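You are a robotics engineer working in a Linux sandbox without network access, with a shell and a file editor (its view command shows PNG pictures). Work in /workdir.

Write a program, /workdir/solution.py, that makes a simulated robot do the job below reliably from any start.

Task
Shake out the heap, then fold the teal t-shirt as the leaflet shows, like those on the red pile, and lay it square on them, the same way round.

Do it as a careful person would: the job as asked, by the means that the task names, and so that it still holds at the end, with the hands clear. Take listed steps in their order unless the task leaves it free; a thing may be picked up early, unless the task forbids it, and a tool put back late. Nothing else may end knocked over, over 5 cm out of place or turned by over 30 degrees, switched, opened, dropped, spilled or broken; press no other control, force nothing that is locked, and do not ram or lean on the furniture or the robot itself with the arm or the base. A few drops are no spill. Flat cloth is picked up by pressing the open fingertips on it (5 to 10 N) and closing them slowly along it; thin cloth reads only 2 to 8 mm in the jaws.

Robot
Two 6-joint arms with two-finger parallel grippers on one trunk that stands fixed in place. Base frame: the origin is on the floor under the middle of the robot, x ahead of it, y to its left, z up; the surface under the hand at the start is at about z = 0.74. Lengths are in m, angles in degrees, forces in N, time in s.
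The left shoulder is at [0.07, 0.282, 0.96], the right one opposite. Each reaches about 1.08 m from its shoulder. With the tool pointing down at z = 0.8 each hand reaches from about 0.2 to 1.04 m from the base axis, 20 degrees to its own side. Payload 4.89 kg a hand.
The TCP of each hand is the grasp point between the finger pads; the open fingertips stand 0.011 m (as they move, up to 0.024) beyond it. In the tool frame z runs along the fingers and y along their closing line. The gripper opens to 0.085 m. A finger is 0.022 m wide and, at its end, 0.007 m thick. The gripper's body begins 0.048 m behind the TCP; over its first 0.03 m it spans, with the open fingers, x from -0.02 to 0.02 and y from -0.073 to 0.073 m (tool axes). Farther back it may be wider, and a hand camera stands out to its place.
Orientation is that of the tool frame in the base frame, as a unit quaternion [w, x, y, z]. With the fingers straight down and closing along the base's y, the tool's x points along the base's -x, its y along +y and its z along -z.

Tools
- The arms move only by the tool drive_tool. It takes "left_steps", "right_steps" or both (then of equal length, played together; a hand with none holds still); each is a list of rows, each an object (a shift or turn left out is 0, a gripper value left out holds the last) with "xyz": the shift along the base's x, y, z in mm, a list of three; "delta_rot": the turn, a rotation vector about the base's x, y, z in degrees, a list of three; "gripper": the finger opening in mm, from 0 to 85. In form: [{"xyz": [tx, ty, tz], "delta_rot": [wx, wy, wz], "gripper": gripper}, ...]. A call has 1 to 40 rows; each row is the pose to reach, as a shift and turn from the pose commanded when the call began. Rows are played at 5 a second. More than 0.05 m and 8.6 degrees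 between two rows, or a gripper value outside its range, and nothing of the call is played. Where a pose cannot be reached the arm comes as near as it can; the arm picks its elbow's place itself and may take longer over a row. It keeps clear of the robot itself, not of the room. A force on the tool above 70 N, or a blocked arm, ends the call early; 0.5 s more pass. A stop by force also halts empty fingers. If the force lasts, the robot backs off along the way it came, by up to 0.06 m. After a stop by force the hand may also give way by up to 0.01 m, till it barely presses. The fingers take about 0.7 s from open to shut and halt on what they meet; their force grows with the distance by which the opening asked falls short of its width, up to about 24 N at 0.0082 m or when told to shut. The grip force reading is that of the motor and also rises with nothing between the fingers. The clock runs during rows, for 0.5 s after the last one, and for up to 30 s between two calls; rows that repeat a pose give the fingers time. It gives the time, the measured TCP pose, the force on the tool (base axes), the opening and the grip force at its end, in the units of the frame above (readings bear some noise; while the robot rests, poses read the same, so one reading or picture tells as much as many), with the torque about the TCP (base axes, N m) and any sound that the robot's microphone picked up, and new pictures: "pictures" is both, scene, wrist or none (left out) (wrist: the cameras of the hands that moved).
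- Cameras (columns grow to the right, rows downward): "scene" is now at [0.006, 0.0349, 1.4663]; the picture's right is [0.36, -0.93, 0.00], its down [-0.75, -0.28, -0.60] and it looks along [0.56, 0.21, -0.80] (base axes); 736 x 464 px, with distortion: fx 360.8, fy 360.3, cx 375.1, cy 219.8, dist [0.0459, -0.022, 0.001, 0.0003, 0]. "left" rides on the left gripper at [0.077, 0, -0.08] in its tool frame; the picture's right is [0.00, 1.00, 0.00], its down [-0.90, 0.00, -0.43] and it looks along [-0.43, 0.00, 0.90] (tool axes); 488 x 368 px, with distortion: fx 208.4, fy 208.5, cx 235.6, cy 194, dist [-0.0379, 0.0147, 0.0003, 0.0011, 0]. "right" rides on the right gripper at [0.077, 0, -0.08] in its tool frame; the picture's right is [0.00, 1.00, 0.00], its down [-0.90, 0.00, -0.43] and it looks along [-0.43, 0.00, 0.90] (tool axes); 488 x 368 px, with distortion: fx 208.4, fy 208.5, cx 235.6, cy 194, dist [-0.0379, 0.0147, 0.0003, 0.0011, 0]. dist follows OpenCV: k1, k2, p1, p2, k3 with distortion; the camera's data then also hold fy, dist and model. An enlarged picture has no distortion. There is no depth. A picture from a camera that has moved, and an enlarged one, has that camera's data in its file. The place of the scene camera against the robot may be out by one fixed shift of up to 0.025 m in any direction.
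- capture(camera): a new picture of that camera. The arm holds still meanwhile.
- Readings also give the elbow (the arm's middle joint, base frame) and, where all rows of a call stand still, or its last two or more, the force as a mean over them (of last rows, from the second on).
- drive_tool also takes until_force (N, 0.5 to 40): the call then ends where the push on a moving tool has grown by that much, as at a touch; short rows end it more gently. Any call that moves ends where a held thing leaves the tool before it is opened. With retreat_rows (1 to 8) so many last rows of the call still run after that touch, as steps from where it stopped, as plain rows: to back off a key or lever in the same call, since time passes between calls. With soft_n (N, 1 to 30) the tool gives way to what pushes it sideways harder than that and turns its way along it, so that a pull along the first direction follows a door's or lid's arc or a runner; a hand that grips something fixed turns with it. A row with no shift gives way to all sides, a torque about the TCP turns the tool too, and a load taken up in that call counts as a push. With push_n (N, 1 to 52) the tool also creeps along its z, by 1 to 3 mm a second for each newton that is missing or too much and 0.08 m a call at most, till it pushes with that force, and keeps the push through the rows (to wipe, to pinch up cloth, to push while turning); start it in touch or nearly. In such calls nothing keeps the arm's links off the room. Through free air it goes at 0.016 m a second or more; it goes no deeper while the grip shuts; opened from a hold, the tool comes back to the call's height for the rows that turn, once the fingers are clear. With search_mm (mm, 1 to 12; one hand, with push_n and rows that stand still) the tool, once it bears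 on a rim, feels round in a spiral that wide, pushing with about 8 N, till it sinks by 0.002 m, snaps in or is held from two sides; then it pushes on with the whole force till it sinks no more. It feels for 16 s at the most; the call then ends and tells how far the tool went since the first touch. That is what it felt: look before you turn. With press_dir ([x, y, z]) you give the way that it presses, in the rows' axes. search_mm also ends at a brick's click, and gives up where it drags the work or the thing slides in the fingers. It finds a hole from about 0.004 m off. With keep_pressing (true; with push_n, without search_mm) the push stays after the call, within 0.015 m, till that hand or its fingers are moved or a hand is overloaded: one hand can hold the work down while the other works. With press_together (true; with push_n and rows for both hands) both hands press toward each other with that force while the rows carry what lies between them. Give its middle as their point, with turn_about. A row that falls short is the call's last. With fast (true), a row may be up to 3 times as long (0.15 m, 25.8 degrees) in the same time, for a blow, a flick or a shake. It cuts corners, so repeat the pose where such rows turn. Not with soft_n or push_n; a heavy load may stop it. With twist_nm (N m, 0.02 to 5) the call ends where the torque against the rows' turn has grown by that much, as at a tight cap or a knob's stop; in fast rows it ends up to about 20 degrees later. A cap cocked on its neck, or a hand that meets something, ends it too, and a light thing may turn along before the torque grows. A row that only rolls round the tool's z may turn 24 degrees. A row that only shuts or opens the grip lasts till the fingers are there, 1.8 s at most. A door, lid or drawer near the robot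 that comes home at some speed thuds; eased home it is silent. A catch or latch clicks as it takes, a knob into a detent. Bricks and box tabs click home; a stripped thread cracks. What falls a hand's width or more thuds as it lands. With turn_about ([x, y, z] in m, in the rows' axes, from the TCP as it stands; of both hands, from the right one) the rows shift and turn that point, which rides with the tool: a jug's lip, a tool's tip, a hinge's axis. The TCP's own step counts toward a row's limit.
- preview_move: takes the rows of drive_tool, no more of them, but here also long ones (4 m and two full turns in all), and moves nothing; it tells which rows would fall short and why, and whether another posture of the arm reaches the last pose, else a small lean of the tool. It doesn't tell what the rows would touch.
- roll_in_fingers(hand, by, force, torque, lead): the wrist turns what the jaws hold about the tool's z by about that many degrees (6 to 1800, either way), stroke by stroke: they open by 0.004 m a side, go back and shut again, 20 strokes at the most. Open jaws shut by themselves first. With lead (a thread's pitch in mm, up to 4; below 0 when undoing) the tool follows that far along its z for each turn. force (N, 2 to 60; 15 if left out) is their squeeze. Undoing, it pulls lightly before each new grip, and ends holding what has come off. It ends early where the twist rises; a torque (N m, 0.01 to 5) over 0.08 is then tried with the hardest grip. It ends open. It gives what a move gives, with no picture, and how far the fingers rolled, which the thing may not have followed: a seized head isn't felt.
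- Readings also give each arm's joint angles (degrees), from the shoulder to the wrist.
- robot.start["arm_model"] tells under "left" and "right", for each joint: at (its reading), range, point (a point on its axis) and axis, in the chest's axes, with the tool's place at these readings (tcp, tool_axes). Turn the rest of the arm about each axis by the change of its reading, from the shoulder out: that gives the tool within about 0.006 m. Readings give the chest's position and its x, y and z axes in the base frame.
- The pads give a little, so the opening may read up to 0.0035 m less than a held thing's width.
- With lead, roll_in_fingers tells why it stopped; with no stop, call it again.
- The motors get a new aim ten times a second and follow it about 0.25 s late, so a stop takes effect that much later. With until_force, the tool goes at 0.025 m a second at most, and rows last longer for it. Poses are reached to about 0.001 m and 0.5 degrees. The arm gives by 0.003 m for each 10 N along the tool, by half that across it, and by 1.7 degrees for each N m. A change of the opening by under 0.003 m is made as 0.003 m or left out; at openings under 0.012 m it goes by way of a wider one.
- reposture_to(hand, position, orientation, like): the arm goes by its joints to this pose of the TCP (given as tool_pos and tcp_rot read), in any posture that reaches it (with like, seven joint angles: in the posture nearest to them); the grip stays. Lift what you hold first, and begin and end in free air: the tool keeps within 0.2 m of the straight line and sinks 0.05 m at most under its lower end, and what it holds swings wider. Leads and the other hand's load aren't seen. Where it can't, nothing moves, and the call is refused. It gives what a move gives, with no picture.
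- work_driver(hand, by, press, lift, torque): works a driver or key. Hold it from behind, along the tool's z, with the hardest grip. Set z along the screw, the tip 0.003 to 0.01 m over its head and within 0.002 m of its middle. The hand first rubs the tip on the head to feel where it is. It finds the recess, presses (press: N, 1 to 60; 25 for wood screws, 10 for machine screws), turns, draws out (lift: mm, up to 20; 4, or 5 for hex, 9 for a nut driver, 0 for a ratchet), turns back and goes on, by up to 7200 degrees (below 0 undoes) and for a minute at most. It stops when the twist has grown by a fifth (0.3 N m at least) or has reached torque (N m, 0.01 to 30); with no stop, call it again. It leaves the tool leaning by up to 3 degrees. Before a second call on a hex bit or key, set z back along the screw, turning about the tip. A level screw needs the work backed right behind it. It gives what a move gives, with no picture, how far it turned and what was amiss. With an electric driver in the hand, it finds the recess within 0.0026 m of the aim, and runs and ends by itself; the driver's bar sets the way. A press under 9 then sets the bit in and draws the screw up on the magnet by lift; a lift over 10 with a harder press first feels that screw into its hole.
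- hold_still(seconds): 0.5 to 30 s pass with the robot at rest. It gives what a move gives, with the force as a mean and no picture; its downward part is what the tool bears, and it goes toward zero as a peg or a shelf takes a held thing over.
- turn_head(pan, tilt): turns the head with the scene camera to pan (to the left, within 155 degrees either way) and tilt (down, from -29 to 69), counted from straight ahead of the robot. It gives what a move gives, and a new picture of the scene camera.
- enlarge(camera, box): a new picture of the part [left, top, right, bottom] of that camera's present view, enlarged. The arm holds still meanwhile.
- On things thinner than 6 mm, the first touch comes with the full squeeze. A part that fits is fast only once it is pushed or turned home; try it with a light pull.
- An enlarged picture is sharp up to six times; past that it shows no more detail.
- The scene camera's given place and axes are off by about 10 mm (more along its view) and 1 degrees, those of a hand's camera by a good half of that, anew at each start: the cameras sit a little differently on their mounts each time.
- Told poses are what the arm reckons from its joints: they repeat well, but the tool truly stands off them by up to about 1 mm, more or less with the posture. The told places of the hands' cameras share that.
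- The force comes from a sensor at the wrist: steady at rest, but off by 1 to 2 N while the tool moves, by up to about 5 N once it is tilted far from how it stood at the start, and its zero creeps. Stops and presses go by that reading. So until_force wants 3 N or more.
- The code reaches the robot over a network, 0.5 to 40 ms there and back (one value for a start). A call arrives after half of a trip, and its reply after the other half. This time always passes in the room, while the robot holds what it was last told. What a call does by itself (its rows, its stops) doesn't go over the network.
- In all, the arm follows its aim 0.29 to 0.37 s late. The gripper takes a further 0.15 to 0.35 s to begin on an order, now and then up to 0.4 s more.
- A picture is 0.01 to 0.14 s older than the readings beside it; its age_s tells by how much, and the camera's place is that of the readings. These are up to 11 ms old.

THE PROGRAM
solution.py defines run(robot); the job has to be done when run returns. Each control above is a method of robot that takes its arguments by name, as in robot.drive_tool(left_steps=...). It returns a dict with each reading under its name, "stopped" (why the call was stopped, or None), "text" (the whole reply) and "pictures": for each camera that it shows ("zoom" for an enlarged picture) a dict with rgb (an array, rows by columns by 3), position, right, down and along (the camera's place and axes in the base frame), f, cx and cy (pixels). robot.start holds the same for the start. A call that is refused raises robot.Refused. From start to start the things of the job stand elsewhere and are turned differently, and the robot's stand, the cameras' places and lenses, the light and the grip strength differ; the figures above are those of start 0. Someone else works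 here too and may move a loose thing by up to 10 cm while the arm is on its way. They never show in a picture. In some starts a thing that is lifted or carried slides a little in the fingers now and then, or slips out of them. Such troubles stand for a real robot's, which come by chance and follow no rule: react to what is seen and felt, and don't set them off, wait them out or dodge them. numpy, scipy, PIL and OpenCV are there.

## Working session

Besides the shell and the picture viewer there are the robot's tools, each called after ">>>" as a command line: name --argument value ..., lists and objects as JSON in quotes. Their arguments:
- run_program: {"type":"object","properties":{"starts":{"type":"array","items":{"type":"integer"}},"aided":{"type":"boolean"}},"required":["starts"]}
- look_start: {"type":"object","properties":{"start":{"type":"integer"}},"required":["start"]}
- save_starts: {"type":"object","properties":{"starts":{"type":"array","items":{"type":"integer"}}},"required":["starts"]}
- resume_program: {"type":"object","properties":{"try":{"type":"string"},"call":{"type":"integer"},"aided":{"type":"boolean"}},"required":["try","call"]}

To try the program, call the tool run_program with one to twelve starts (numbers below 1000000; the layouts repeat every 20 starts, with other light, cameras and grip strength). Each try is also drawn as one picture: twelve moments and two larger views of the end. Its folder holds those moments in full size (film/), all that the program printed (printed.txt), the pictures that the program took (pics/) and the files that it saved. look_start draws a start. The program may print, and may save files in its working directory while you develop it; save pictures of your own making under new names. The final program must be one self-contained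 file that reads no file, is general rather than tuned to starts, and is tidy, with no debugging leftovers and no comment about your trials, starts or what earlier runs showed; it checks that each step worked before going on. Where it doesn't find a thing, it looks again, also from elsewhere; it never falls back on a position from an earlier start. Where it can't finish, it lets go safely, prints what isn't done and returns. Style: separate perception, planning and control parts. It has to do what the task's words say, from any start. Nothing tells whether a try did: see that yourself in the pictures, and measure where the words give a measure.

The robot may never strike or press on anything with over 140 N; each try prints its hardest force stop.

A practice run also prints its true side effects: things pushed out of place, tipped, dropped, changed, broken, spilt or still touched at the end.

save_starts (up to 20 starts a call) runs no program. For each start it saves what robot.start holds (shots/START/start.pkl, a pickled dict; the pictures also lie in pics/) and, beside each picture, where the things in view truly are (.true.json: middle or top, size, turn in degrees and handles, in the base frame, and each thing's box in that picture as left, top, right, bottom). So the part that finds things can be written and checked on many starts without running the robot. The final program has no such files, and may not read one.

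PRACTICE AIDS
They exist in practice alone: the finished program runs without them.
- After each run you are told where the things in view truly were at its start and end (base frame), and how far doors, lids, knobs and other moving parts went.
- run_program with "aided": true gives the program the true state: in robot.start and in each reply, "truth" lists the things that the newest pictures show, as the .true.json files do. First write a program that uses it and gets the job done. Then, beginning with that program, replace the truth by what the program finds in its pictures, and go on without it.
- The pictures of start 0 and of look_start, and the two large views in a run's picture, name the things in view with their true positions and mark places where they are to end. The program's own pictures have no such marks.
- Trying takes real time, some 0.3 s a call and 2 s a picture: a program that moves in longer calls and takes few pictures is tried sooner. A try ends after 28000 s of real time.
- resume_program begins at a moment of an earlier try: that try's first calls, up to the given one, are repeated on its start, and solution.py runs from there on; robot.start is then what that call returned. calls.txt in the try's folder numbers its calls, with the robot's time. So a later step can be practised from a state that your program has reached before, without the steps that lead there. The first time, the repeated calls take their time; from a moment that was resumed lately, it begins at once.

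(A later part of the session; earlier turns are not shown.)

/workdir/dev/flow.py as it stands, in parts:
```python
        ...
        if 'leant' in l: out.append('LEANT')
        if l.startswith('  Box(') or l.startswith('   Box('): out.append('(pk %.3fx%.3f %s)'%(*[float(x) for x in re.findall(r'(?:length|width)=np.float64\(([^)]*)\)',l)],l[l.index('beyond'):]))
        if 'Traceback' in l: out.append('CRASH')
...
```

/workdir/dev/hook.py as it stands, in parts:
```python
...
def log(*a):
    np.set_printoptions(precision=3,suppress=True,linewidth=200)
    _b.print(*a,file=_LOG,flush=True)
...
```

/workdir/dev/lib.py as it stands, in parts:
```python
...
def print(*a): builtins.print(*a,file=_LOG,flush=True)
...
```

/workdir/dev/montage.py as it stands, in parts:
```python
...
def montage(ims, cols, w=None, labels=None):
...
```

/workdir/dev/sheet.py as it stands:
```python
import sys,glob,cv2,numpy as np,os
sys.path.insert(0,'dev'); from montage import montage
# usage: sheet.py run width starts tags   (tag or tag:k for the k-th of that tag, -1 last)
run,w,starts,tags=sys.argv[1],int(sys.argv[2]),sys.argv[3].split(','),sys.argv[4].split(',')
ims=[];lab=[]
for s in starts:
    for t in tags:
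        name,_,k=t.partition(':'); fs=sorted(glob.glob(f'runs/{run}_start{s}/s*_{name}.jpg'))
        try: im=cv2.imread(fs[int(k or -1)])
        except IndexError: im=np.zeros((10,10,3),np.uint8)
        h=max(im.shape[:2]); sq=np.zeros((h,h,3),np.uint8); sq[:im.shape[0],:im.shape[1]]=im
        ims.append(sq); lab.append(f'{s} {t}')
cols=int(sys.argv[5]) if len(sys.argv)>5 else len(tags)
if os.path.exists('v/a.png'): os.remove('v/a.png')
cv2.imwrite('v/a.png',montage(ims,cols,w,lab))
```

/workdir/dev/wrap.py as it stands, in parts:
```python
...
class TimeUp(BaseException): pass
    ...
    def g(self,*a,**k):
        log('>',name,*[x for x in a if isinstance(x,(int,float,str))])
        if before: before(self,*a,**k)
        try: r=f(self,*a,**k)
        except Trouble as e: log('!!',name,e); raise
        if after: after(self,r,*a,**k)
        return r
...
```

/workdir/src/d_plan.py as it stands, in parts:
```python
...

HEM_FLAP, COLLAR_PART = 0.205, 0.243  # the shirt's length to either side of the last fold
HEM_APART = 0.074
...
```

View /workdir/v/a.png

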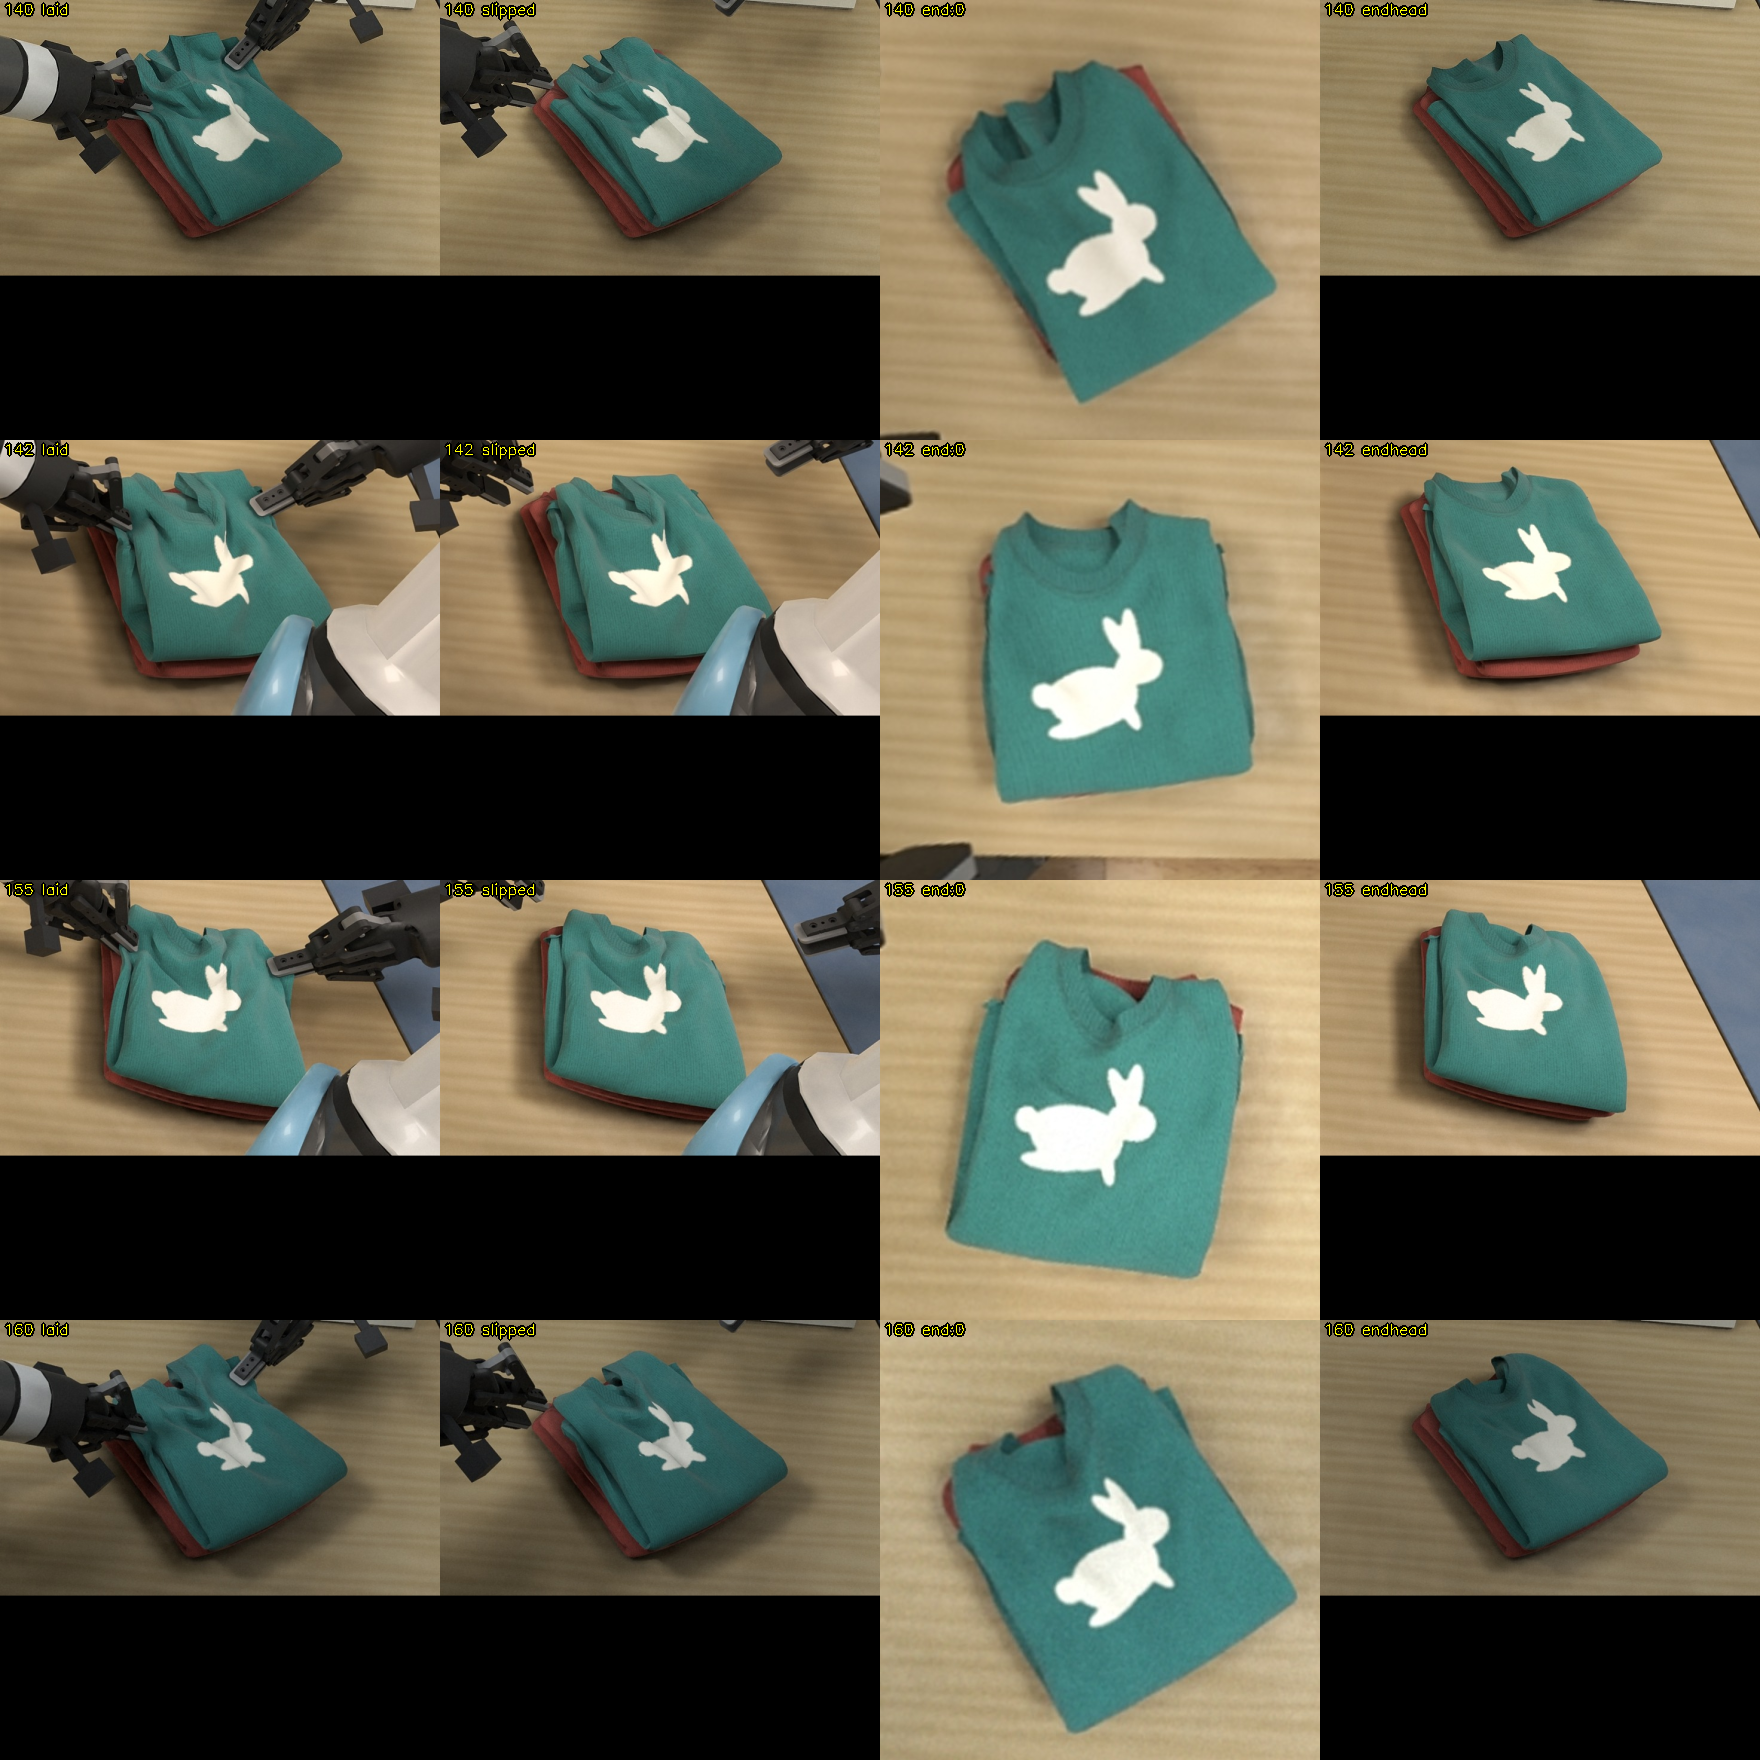

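```bash
cd /workdir && for d in runs/021_* runs/020_* runs/016_*; do [ -f $d/log.txt ] && grep -q 'ONPILE endhead' $d/log.txt && echo "$(basename $d) $(grep -o 'Hold(.*' $d/log.txt | head -1 | sed -E 's/np.float64//g; s/([0-9]\.[0-9]{3})[0-9]*/\1/g') pk $(grep -B40 '> scoop_up' $d/log.txt | grep -oE 'length=np.float64\([0-9.]{5}' | tail -1 | cut -c19-) $(grep -m1 '  LAY' $d/log.txt) $(grep -m1 'ONPILE laid' $d/log.txt | sed -E 's/.*neck/neck/; s/hem.*top/top/') | $(grep -m1 'ONPILE endhead' $d/log.txt | sed -E 's/.*neck/neck/') $(grep POINTS $d/log.txt | tail -1 | sed 's/.*EXT/EXT/')"; done | cut -c1-260; python dev/sheet.py 021 230 140,142,144,149,151,155,158,160,164 twist,held,hanging,laid 8
```

```text
021_start140 Hold(half=(0.062), depth=(0.153))) pk 0.244   LAY u 0.015 toward 75 neck [101.  14.] top 0.836 | neck [104.   6.] hem [[73.0, 6.0], [72.0, -26.0]] top 0.815 EXT [-112.  110.  -88.   90.]
021_start142 Hold(half=(0.074), depth=(0.153))) pk 0.243   LAY u 0.015 toward 75 neck [ 82. -12.] top 0.825 | neck [101.  -3.] hem [[75.0, 25.0], [69.0, -59.0]] top 0.821 EXT [-102.  109.  -96.   96.]
021_start144 Hold(half=(0.067), depth=(0.153))) pk 0.252   LAY u 0.015 toward 75 neck [56.  2.] top 0.861 | neck [110.  -4.] hem [[68.0, 23.0], [71.0, -46.0]] top 0.824 EXT [-109.  116.  -95.   85.]
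021_start149 Hold(half=(0.077), depth=(0.153))) pk 0.244   LAY u 0.015 toward 75 neck [80. -3.] top 0.825 | neck [88. -7.] hem [[60.0, 15.0], [49.0, -68.0]] top 0.819 EXT [-116.  114.  -97.  107.]
021_start151 Hold(half=(0.071), depth=(0.153))) pk 0.250   LAY u 0.015 toward 65 neck [ 76. -16.] top 0.828 | neck [83. -4.] hem [[58.0, 25.0], [73.0, -20.0]] top 0.817 EXT [-112.  114.  -99.   96.]
021_start155 Hold(half=(0.074), depth=(0.153))) pk 0.252   LAY u 0.015 toward 75 neck [61.  6.] top 0.831 | neck [65.  5.] hem [[69.0, 23.0], [64.0, -54.0]] top 0.823 EXT [-116.  112.  -92.  102.]
021_start158 Hold(half=(0.068), depth=(0.152))) pk 0.251   LAY u 0.015 toward 45 neck [ 81. -12.] top 0.831 | neck [103.   1.] hem [[68.0, 20.0], [65.0, -40.0]] top 0.823 EXT [-105.  119. -102.   90.]
021_start160 Hold(half=(0.070), depth=(0.153))) pk 0.252   LAY u 0.015 toward 75 neck [ 64. -22.] top 0.828 | neck [ 69. -19.] hem [[65.0, 44.0], [79.0, -46.0]] top 0.815 EXT [-116.  114. -103.   91.]
021_start164 Hold(half=(0.077), depth=(0.153))) pk 0.249   LAY u 0.015 toward 75 neck [ 90. -14.] top 0.825 | neck [102.  -3.] hem [[75.0, 46.0], [72.0, -37.0]] top 0.821 EXT [-107.  116.  -99.   98.]
020_start100 Hold(half=(0.065), depth=(0.153))) pk 0.244   LAY u 0.015 toward 75 neck [ 66. -24.] top 0.858 | neck [ 81. -29.] hem [[66.0, 67.0], [78.0, -54.0]] top 0.823 EXT [-106.   99.  -92.  106.]
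020_start104 Hold(half=(0.081), depth=(0.153))) pk 0.228   LAY u 0.015 toward 75 neck [ 67. -12.] top 0.82 | neck [84. -6.] hem [[79.0, 31.0], [81.0, -66.0]] top 0.817 EXT [-117.   96. -110.  103.]
020_start107 Hold(half=(0.085), depth=(0.153))) pk 0.245   LAY u 0.015 toward 75 neck [95. -3.] top 0.817 | neck [99. -6.] hem [[80.0, 62.0], [71.0, -41.0]] top 0.816 EXT [-119.  116. -111.  110.]
020_start109 Hold(half=(0.078), depth=(0.153))) pk 0.240   LAY u 0.015 toward 75 neck [ 73. -14.] top 0.828 | neck [91. -3.] hem [[84.0, 58.0], [71.0, -53.0]] top 0.816 EXT [-113.  102.  -99.   99.]
020_start111 Hold(half=(0.082), depth=(0.153))) pk 0.251   LAY u 0.015 toward 55 neck [92. -3.] top 0.824 | neck [106.   1.] hem [[71.0, 65.0], [64.0, -38.0]] top 0.817 EXT [-108.  117. -105.  107.]
020_start118 Hold(half=(0.082), depth=(0.153))) pk 0.238   LAY u 0.015 toward 45 neck [85. -1.] top 0.828 | neck [87. -0.] hem [[76.0, 47.0], [75.0, -47.0]] top 0.827 EXT [-113.  109. -103.  119.]
020_start120 Hold(half=(0.078), depth=(0.153))) pk 0.237   LAY u 0.015 toward 75 neck [19. 91.] top 0.834 | neck [16. 93.] hem [[80.0, 23.0], [64.0, -57.0]] top 0.827 EXT [-158.   89.  -99.  129.]
020_start127 Hold(half=(0.082), depth=(0.153))) pk 0.253   LAY u 0.015 toward 75 neck [86. -6.] top 0.825 | neck [94. -5.] hem [[64.0, 65.0], [59.0, -62.0]] top 0.82 EXT [-110.  114. -104.  101.]
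020_start138 Hold(half=(0.083), depth=(0.153))) pk 0.239   LAY u 0.015 toward 45 neck [ 77. -12.] top 0.831 | neck [86. -5.] hem [[79.0, 47.0], [72.0, -84.0]] top 0.818 EXT [-106.  107. -113.  107.]
016_start21 Hold(half=(0.072), depth=(0.153))) pk 0.240  neck [90. -6.] top 0.835 | neck [97. -8.] hem [[76.0, 36.0], [78.0, -45.0]] top 0.815 EXT [-114.  107. -103.   99.]
016_start25 Hold(half=(0.072), depth=(0.153))) pk 0.242  neck [100.  -1.] top 0.824 | neck [105.  -2.] hem [[78.0, 26.0], [83.0, -41.0]] top 0.813 EXT [-106.  107.  -90.   91.]
016_start26 Hold(half=(0.068), depth=(0.153))) pk 0.234  neck [68. -8.] top 0.826 | neck [94. -1.] hem [[75.0, 27.0], [76.0, -32.0]] top 0.821 EXT [-100.  102.  -98.   91.]
016_start28 Hold(half=(0.071), depth=(0.154))) pk 0.248  neck [75. -1.] top 0.825 | neck [81. -1.] hem [[65.0, 18.0], [76.0, -36.0]] top 0.821 EXT [-105.  102.  -97.   97.]
016_start32 Hold(half=(0.071), depth=(0.153))) pk 0.246  neck [69.  8.] top 0.836 | neck [99. -3.] hem [[69.0, 30.0], [70.0, -32.0]] top 0.819 EXT [-110.  114.  -99.   96.]
016_start33 Hold(half=(0.072), depth=(0.153))) pk 0.234  neck [ 76. -19.] top 0.828 | neck [92. -3.] hem [[82.0, 12.0], [62.0, -49.0]] top 0.819 EXT [-112.  105. -100.   99.]
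016_start34 Hold(half=(0.067), depth=(0.153))) pk 0.239  neck [ 77. -28.] top 0.828 | neck [ 94. -11.] hem [[74.0, 22.0], [78.0, -41.0]] top 0.82 EXT [-110.  111.  -90.   99.]
016_start36 Hold(half=(0.074), depth=(0.153))) pk 0.237  neck [82. -0.] top 0.826 | neck [91. -3.] hem [[77.0, 29.0], [73.0, -35.0]] top 0.821 EXT [-114.  101.  -99.   94.]
016_start37 Hold(half=(0.071), depth=(0.153))) pk 0.242  neck [76. 18.] top 0.834 | neck [101.   1.] hem [[77.0, 32.0], [83.0, -27.0]] top 0.819 EXT [-108.  110.  -99.   98.]
```

View /workdir/v/a.png

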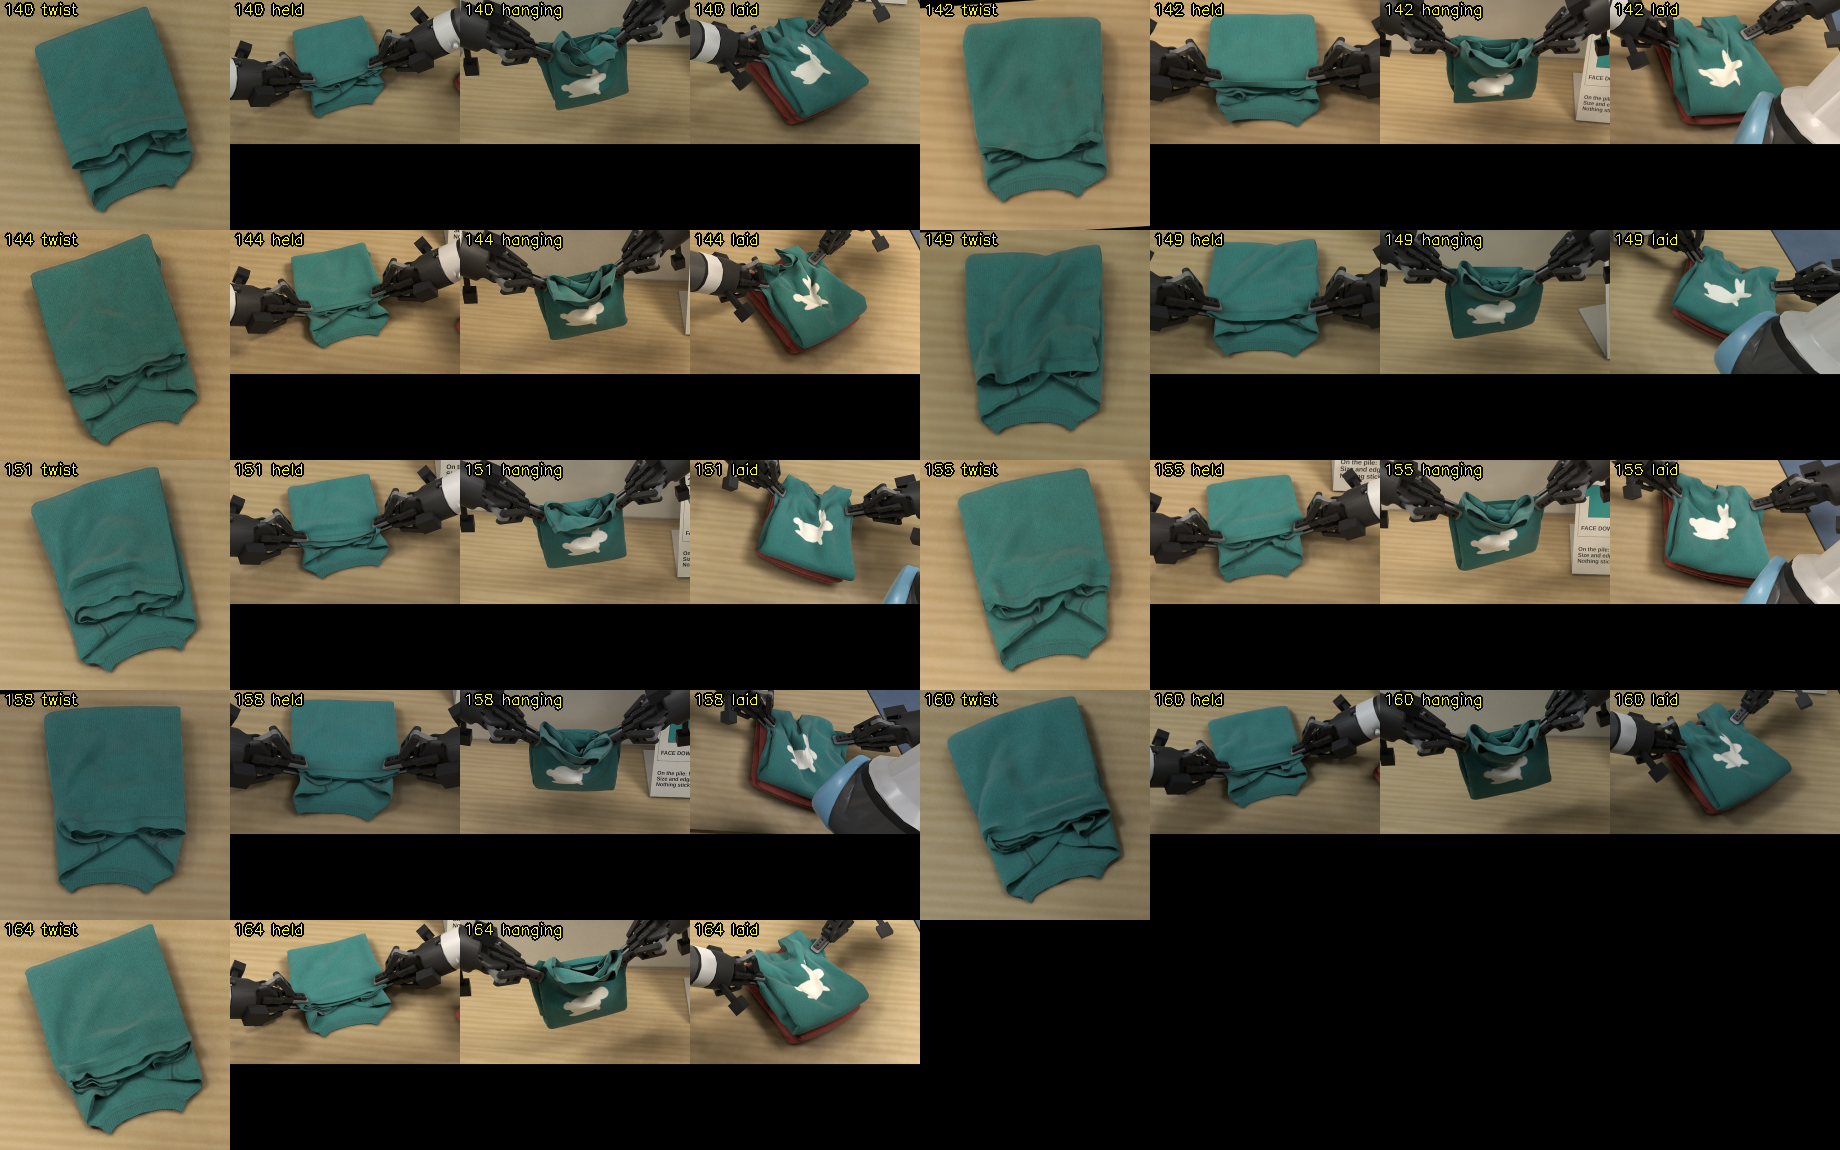

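```bash
cd /workdir && sed -i 's/HEM_FLAP, COLLAR_PART = 0.205, 0.243/HEM_FLAP, COLLAR_PART = 0.21, 0.238/' src/d_plan.py && ls runs/021_start155 runs/021_start155/pics runs/021_start155/film | head -90 | tr '\n' ' '; cat runs/021_start155/printed.txt | head; grep -n '  cal' runs/021_start155/log.txt | cut -c1-330; python - <<'E'
import re
for l in open('/workdir/runs/021_start155/log.txt'):
    m=re.search(r'r\[([-\d., ]+)\] F\[([-\d., ]+)\]',l)
    if l.startswith('> ') and l.split()[1] not in('step','look'): print(l.rstrip()[:40])
    if m:
        p=eval(m[1]); F=eval(m[2])
        if p[0]>0.6 and p[1]<0.15: print('    ',l.strip()[:170])
E
```

```text
runs/021_start155: calls.txt film film.png hang17.pkl log.txt pics printed.txt s01_heap.jpg s02_trail.jpg s03_trail.jpg s04_curtain.jpg s05_spread.jpg s06_curtain.jpg s07_flat.jpg s08_side.jpg s09_slid.jpg s10_side.jpg s11_packet.jpg s12_packet.jpg s13_twist.jpg s14_pile.jpg s15_twist.jpg s16_held.jpg s17_hanging.jpg s18_laid.jpg s19_slipped.jpg s20_end.jpg s21_endhead.jpg solution.py  runs/021_start155/film: 00_0s.png 01_14s.png 02_31s.png 03_48s.png 04_70s.png 05_88s.png 06_113s.png 07_134s.png 08_162s.png 09_185s.png 10_210s.png 11_253s.png  runs/021_start155/pics: 000_left.json 000_left.png 000_right.json 000_right.png 000_scene.json 000_scene.png 001_scene.json 001_scene.png 004_zoom.json 004_zoom.png 005_zoom.json 005_zoom.png 009_zoom.json 009_zoom.png 010_zoom.json 010_zoom.png 013_zoom.json 013_zoom.png 014_zoom.json 014_zoom.png 017_scene.json 017_scene.png 018_scene.json 018_scene.png 019_zoom.json 019_zoom.png 033_scene.json 033_scene.png 034_zoom.json 034_zoom.png 043_scene.json 043_scene.png 044_zoom.json 044_zoom.png 055_zoom.json 055_zoom.png 062_scene.json 062_scene.png 063_zoom.json 063_zoom.png 075_zoom.json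 075_zoom.png 076_zoom.json 076_zoom.png 18:  cal [-2.589 12.568 -6.809 14.882  5.884  1.008] Table(near=np.float64(0.20400000000000013), far=np.float64(0.8960000000000007), left=np.float64(0.5960000000000014), width=1.2) pile left -0.25129419602746045 leaflet left -0.059999999999999165 ridge [ 0.792 -0.07   1.005]
> survey
     #10 drive t=10.0 r=21 l[0.56, 0.34, 1.144] F[-0.3, 0.0, -0.2] o0.0 g26.2 r[0.606, 0.05, 0.934] F[0.0, 0.0, -0.1] o0.0 g27.0
     #11 drive t=10.9 r=22 l[0.56, 0.34, 1.144] F[-0.2, -0.3, 0.2] o0.0 g26.8 r[0.606, 0.05, 0.933] F[0.0, 0.6, -0.5] o0.0 g26.5
> find_two_ends
> lay_by_corners
> hang 0.554 0.34 0.53 0
> lay_by_hem
     #53 drive t=79.4 r=1607 l[0.629, 0.334, 0.844] F[-0.1, -0.3, 0.9] o29.5 g0.2 r[0.632, 0.055, 0.845] F[0.4, 0.0, -0.1] o30.0 g0.0
     #54 drive t=81.6 r=1617 l[0.629, 0.334, 0.769] F[0.4, 0.0, 0.9] o29.5 g0.0 r[0.631, 0.056, 0.769] F[-0.6, 0.3, 0.8] o30.0 g0.0
     #55 drive t=87.7 r=1689 l[0.63, 0.334, 0.766] F[0.9, 0.4, 8.9] o4.0 g7.6 r[0.63, 0.056, 0.766] F[-0.6, 1.6, 7.5] o3.6 g11.0
> hang 0.51 0.428 0.30000000000000004 90
     #56 drive t=88.8 r=1720 l[0.629, 0.334, 0.842] F[-0.4, -0.6, -0.1] o3.6 g7.4 r[0.63, 0.055, 0.843] F[0.5, -0.3, -1.2] o3.2 g10.5
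     #64 drive t=103.6 r=1944 l[0.718, 0.328, 0.786] F[-0.6, 0.1, 0.1] o3.6 g6.7 r[0.718, 0.052, 0.786] F[-0.3, 1.0, 0.1] o3.2 g10.1
     #65 drive t=104.8 r=1953 l[0.718, 0.328, 0.786] F[-0.6, -0.3, 0.0] o21.6 g0.1 r[0.718, 0.052, 0.786] F[-0.4, 0.6, -0.1] o22.3 g0.0
     #66 drive t=106.3 r=1956 l[0.764, 0.328, 0.846] F[-0.1, -0.6, -0.5] o21.6 g0.1 r[0.763, 0.052, 0.846] F[0.1, 0.7, -0.3] o22.3 g0.1
     #67 drive t=108.0 r=1958 l[0.653, 0.319, 0.824] F[0.1, 0.0, 0.2] o0.0 g26.9 r[0.653, 0.06, 0.824] F[0.1, 0.7, 0.3] o0.0 g24.7
     #68 drive t=110.7 r=1968 l[0.752, 0.32, 0.834] F[0.1, -0.6, -0.2] o0.0 g26.5 r[0.753, 0.06, 0.834] F[0.2, 0.5, -0.9] o0.0 g24.8
> fold_side
     #72 drive t=115.1 r=1976 l[0.43, -0.021, 0.843] F[0.8, -0.2, 0.5] o30.0 g0.1 r[0.725, 0.048, 0.844] F[0.3, 0.4, 0.0] o30.0 g0.0
     #73 drive t=116.4 r=1979 l[0.431, -0.021, 0.77] F[0.2, -0.1, 0.5] o30.0 g0.0 r[0.726, 0.048, 0.769] F[0.3, 1.0, -0.1] o30.0 g0.1
     #74 drive t=122.5 r=2050 l[0.431, -0.022, 0.766] F[0.8, -0.5, 6.4] o4.0 g7.6 r[0.727, 0.049, 0.767] F[0.1, 1.8, 7.3] o2.4 g12.3
     #75 drive t=125.5 r=2084 l[0.44, 0.204, 0.778] F[-1.8, -0.7, 0.9] o3.6 g6.8 r[0.726, 0.12, 0.78] F[-0.1, 0.6, 0.0] o2.4 g11.6
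     #76 drive t=127.0 r=2097 l[0.44, 0.204, 0.778] F[-2.1, -1.2, 0.4] o22.1 g0.1 r[0.726, 0.12, 0.78] F[0.3, 0.3, -0.1] o22.3 g0.0
> fold_side
> draw_right 1
     #82 drive t=136.2 r=2133 l[0.422, 0.128, 0.85] F[0.4, -0.1, 0.0] o24.8 g0.2 r[0.643, 0.121, 0.85] F[0.1, 0.3, 0.3] o25.2 g0.1
     #83 drive t=137.5 r=2138 l[0.423, 0.128, 0.77] F[0.3, -0.3, 1.0] o24.8 g0.0 r[0.643, 0.121, 0.77] F[0.0, 0.8, 0.2] o25.2 g0.0
     #84 drive t=140.2 r=2164 l[0.406, 0.035, 0.768] F[0.0, 1.3, 3.0] o24.8 g0.3 r[0.626, 0.028, 0.768] F[0.0, 2.5, 3.9] o25.2 g0.1
     #85 drive t=141.4 r=2173 l[0.406, 0.035, 0.847] F[-0.1, -0.3, -0.1] o24.8 g0.1 r[0.626, 0.028, 0.846] F[0.1, 0.9, -0.5] o25.2 g0.0
> fold_side
> fold_hem
     #99 drive t=166.3 r=2417 l[0.708, 0.159, 0.844] F[0.3, -0.4, 0.5] o30.4 g0.0 r[0.709, 0.012, 0.844] F[0.7, 0.1, -0.1] o30.0 g0.1
     #100 drive t=167.8 r=2426 l[0.709, 0.16, 0.771] F[0.2, -0.3, 1.3] o30.4 g0.0 r[0.708, 0.012, 0.772] F[-1.5, 1.5, 3.0] o30.0 g0.0
     #101 drive t=173.8 r=2497 l[0.709, 0.16, 0.767] F[-1.6, 0.3, 7.5] o4.0 g11.1 r[0.709, 0.011, 0.768] F[-2.1, 0.1, 6.3] o3.6 g10.2
> stroke_hem
> as_packet
> stroke_hem
> as_packet
> swing_round
> as_packet
> measure 0.032
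> as_packet
> scoop_up
     #137 drive t=226.4 r=2977 l[0.578, 0.196, 1.01] F[-3.8, -1.9, -2.3] o6.0 g20.5 r[0.618, 0.014, 1.009] F[-0.8, 0.8, -1.4] o3.6 g32.6
> check_hanging
> choose_lay
> slip_out
> measure 0.058
> inspect
```

```bash
cd /workdir && python - <<'E'
import cv2,glob,numpy as np,sys
sys.path.insert(0,'dev'); from montage import montage
fs=sorted(glob.glob('runs/021_start155/pics/*_scene.png'))[2:]
ref=cv2.imread(fs[0],0).astype(np.float32); print(ref.shape)
ims=[];lab=[]
for f in fs:
    im=cv2.imread(f); g=cv2.cvtColor(im,cv2.COLOR_BGR2GRAY).astype(np.float32)
    (dx,dy),r=cv2.phaseCorrelate(ref[70:150,440:520],g[70:150,440:520]); print(f[-14:],round(dx,2),round(dy,2),round(r,2))
    ims.append(im[40:240,380:640]); lab.append(f[-13:-10])
cv2.imwrite('v/a.png',montage(ims,6,300,lab))
E
grep -nE '#(9[0-9]|10[0-9]|11[0-9]) ' runs/021_start155/log.txt | grep drive | cut -c1-170
```

```text
(464, 736)
/017_scene.png 0.01 0.0 1.0
/018_scene.png -0.02 0.0 0.99
/033_scene.png 0.05 0.02 0.99
/043_scene.png 0.01 0.01 1.0
/062_scene.png -0.1 0.01 0.98
/087_scene.png 0.02 -0.02 0.99
/099_scene.png -0.12 -0.04 0.97
/107_scene.png -0.01 -0.02 0.99
/119_scene.png -0.02 0.0 0.99
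/132_scene.png -0.17 -2.51 0.9
/137_scene.png -0.17 -2.51 0.91
/144_scene.png -0.24 -2.54 0.9
/151_scene.png -0.12 -2.32 0.92
128:  #90 drive t=147.0 r=2192 l[0.714, 0.231, 0.769] F[0.3, 0.0, 0.8] o30.0 g0.0 r[0.426, 0.308, 0.77] F[0.3, -0.2, 0.2] o30.4 g0.0
129:  #91 drive t=153.1 r=2299 l[0.715, 0.231, 0.766] F[-2.2, -0.4, 9.0] o4.8 g9.7 r[0.427, 0.308, 0.767] F[1.2, 1.7, 6.7] o4.0 g9.9
130:  #92 drive t=156.2 r=2347 l[0.71, 0.119, 0.78] F[1.9, -0.1, 0.2] o4.3 g9.3 r[0.426, 0.057, 0.778] F[0.5, 1.3, -0.3] o3.6 g9.3
131:  #93 drive t=157.4 r=2363 l[0.71, 0.119, 0.78] F[1.8, 0.4, 0.5] o21.6 g0.0 r[0.426, 0.057, 0.777] F[0.4, 0.8, -0.5] o21.6 g0.0
132:  #94 drive t=159.1 r=2381 l[0.709, 0.075, 0.839] F[2.0, -0.1, -0.9] o21.6 g0.2 r[0.425, 0.012, 0.837] F[0.3, -0.2, 0.1] o21.6 g0.1
133:  #95 drive t=162.4 r=2405 r[0.439, -0.003, 0.833] F[0.6, 0.0, -1.0] o0.0 g26.4
136:  #96 drive t=164.2 r=2413 l[0.55, 0.29, 1.224] F[0.1, 0.2, 0.5] o21.6 g0.0 r[0.55, -0.29, 1.224] F[-0.3, 0.1, -0.4] o0.0 g26.8
142:  #99 drive t=166.3 r=2417 l[0.708, 0.159, 0.844] F[0.3, -0.4, 0.5] o30.4 g0.0 r[0.709, 0.012, 0.844] F[0.7, 0.1, -0.1] o30.0 g0.1
143:  #100 drive t=167.8 r=2426 l[0.709, 0.16, 0.771] F[0.2, -0.3, 1.3] o30.4 g0.0 r[0.708, 0.012, 0.772] F[-1.5, 1.5, 3.0] o30.0 g0.0
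144:  #101 drive t=173.8 r=2497 l[0.709, 0.16, 0.767] F[-1.6, 0.3, 7.5] o4.0 g11.1 r[0.709, 0.011, 0.768] F[-2.1, 0.1, 6.3] o3.6 g10.2
145:  #102 drive t=177.5 r=2538 l[0.402, 0.16, 0.787] F[0.7, -0.4, 0.6] o3.6 g10.0 r[0.4, 0.013, 0.787] F[1.1, 1.7, -0.2] o3.2 g8.7
146:  #103 drive t=179.0 r=2555 l[0.402, 0.16, 0.787] F[0.4, -0.8, 0.3] o21.6 g0.0 r[0.402, 0.012, 0.787] F[0.8, 1.1, 0.2] o22.1 g0.1
147:  #104 drive t=180.7 r=2571 l[0.357, 0.161, 0.847] F[0.3, -0.1, -0.2] o21.6 g0.1 r[0.355, 0.013, 0.847] F[0.0, 0.6, -1.1] o22.1 g0.0
149:  #105 drive t=182.2 r=2573 l[0.42, 0.161, 0.824] F[0.1, 0.2, 0.2] o0.0 g26.5 r[0.42, 0.013, 0.824] F[0.1, 0.7, -0.5] o0.0 g24.8
150:  #106 drive t=184.7 r=2592 l[0.319, 0.161, 0.834] F[0.1, 0.2, -0.1] o0.0 g26.4 r[0.32, 0.014, 0.834] F[-0.7, 1.0, -0.2] o0.0 g25.1
153:  #107 drive t=186.5 r=2595 l[0.551, 0.29, 1.224] F[-0.3, 0.3, 0.3] o0.0 g26.5 r[0.55, -0.29, 1.224] F[0.1, 0.8, -0.7] o0.0 g25.6
160:  #110 drive t=189.0 r=2600 l[0.419, 0.16, 0.825] F[-0.1, 0.2, 0.0] o0.0 g26.6 r[0.429, 0.012, 0.824] F[0.8, 0.5, -0.1] o0.0 g24.9
161:  #111 drive t=191.7 r=2613 l[0.32, 0.153, 0.834] F[0.3, -0.1, -0.3] o0.0 g27.0 r[0.33, 0.006, 0.834] F[-0.4, 1.0, -0.4] o0.0 g24.6
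164:  #112 drive t=193.7 r=2615 l[0.55, 0.29, 1.223] F[-0.2, 0.4, 0.3] o0.0 g26.6 r[0.55, -0.29, 1.223] F[0.5, 0.2, -0.1] o0.0 g25.0
171:  #115 drive t=195.8 r=2619 r[0.418, 0.086, 0.847] F[0.3, 1.0, 0.0] o84.8 g0.1
172:  #116 drive t=197.1 r=2627 r[0.42, 0.087, 0.766] F[0.1, 1.3, 1.9] o85.2 g0.4
173:  #117 drive t=200.7 r=2688 r[0.556, 0.096, 0.762] F[-0.8, 1.5, 3.8] o85.2 g0.8
174:  #118 drive t=201.8 r=2700 r[0.555, 0.096, 0.84] F[-0.1, 1.1, -0.6] o84.8 g0.0
177:  #119 drive t=203.5 r=2702 r[0.55, -0.29, 1.225] F[0.2, 1.1, -0.2] o84.8 g0.0
```

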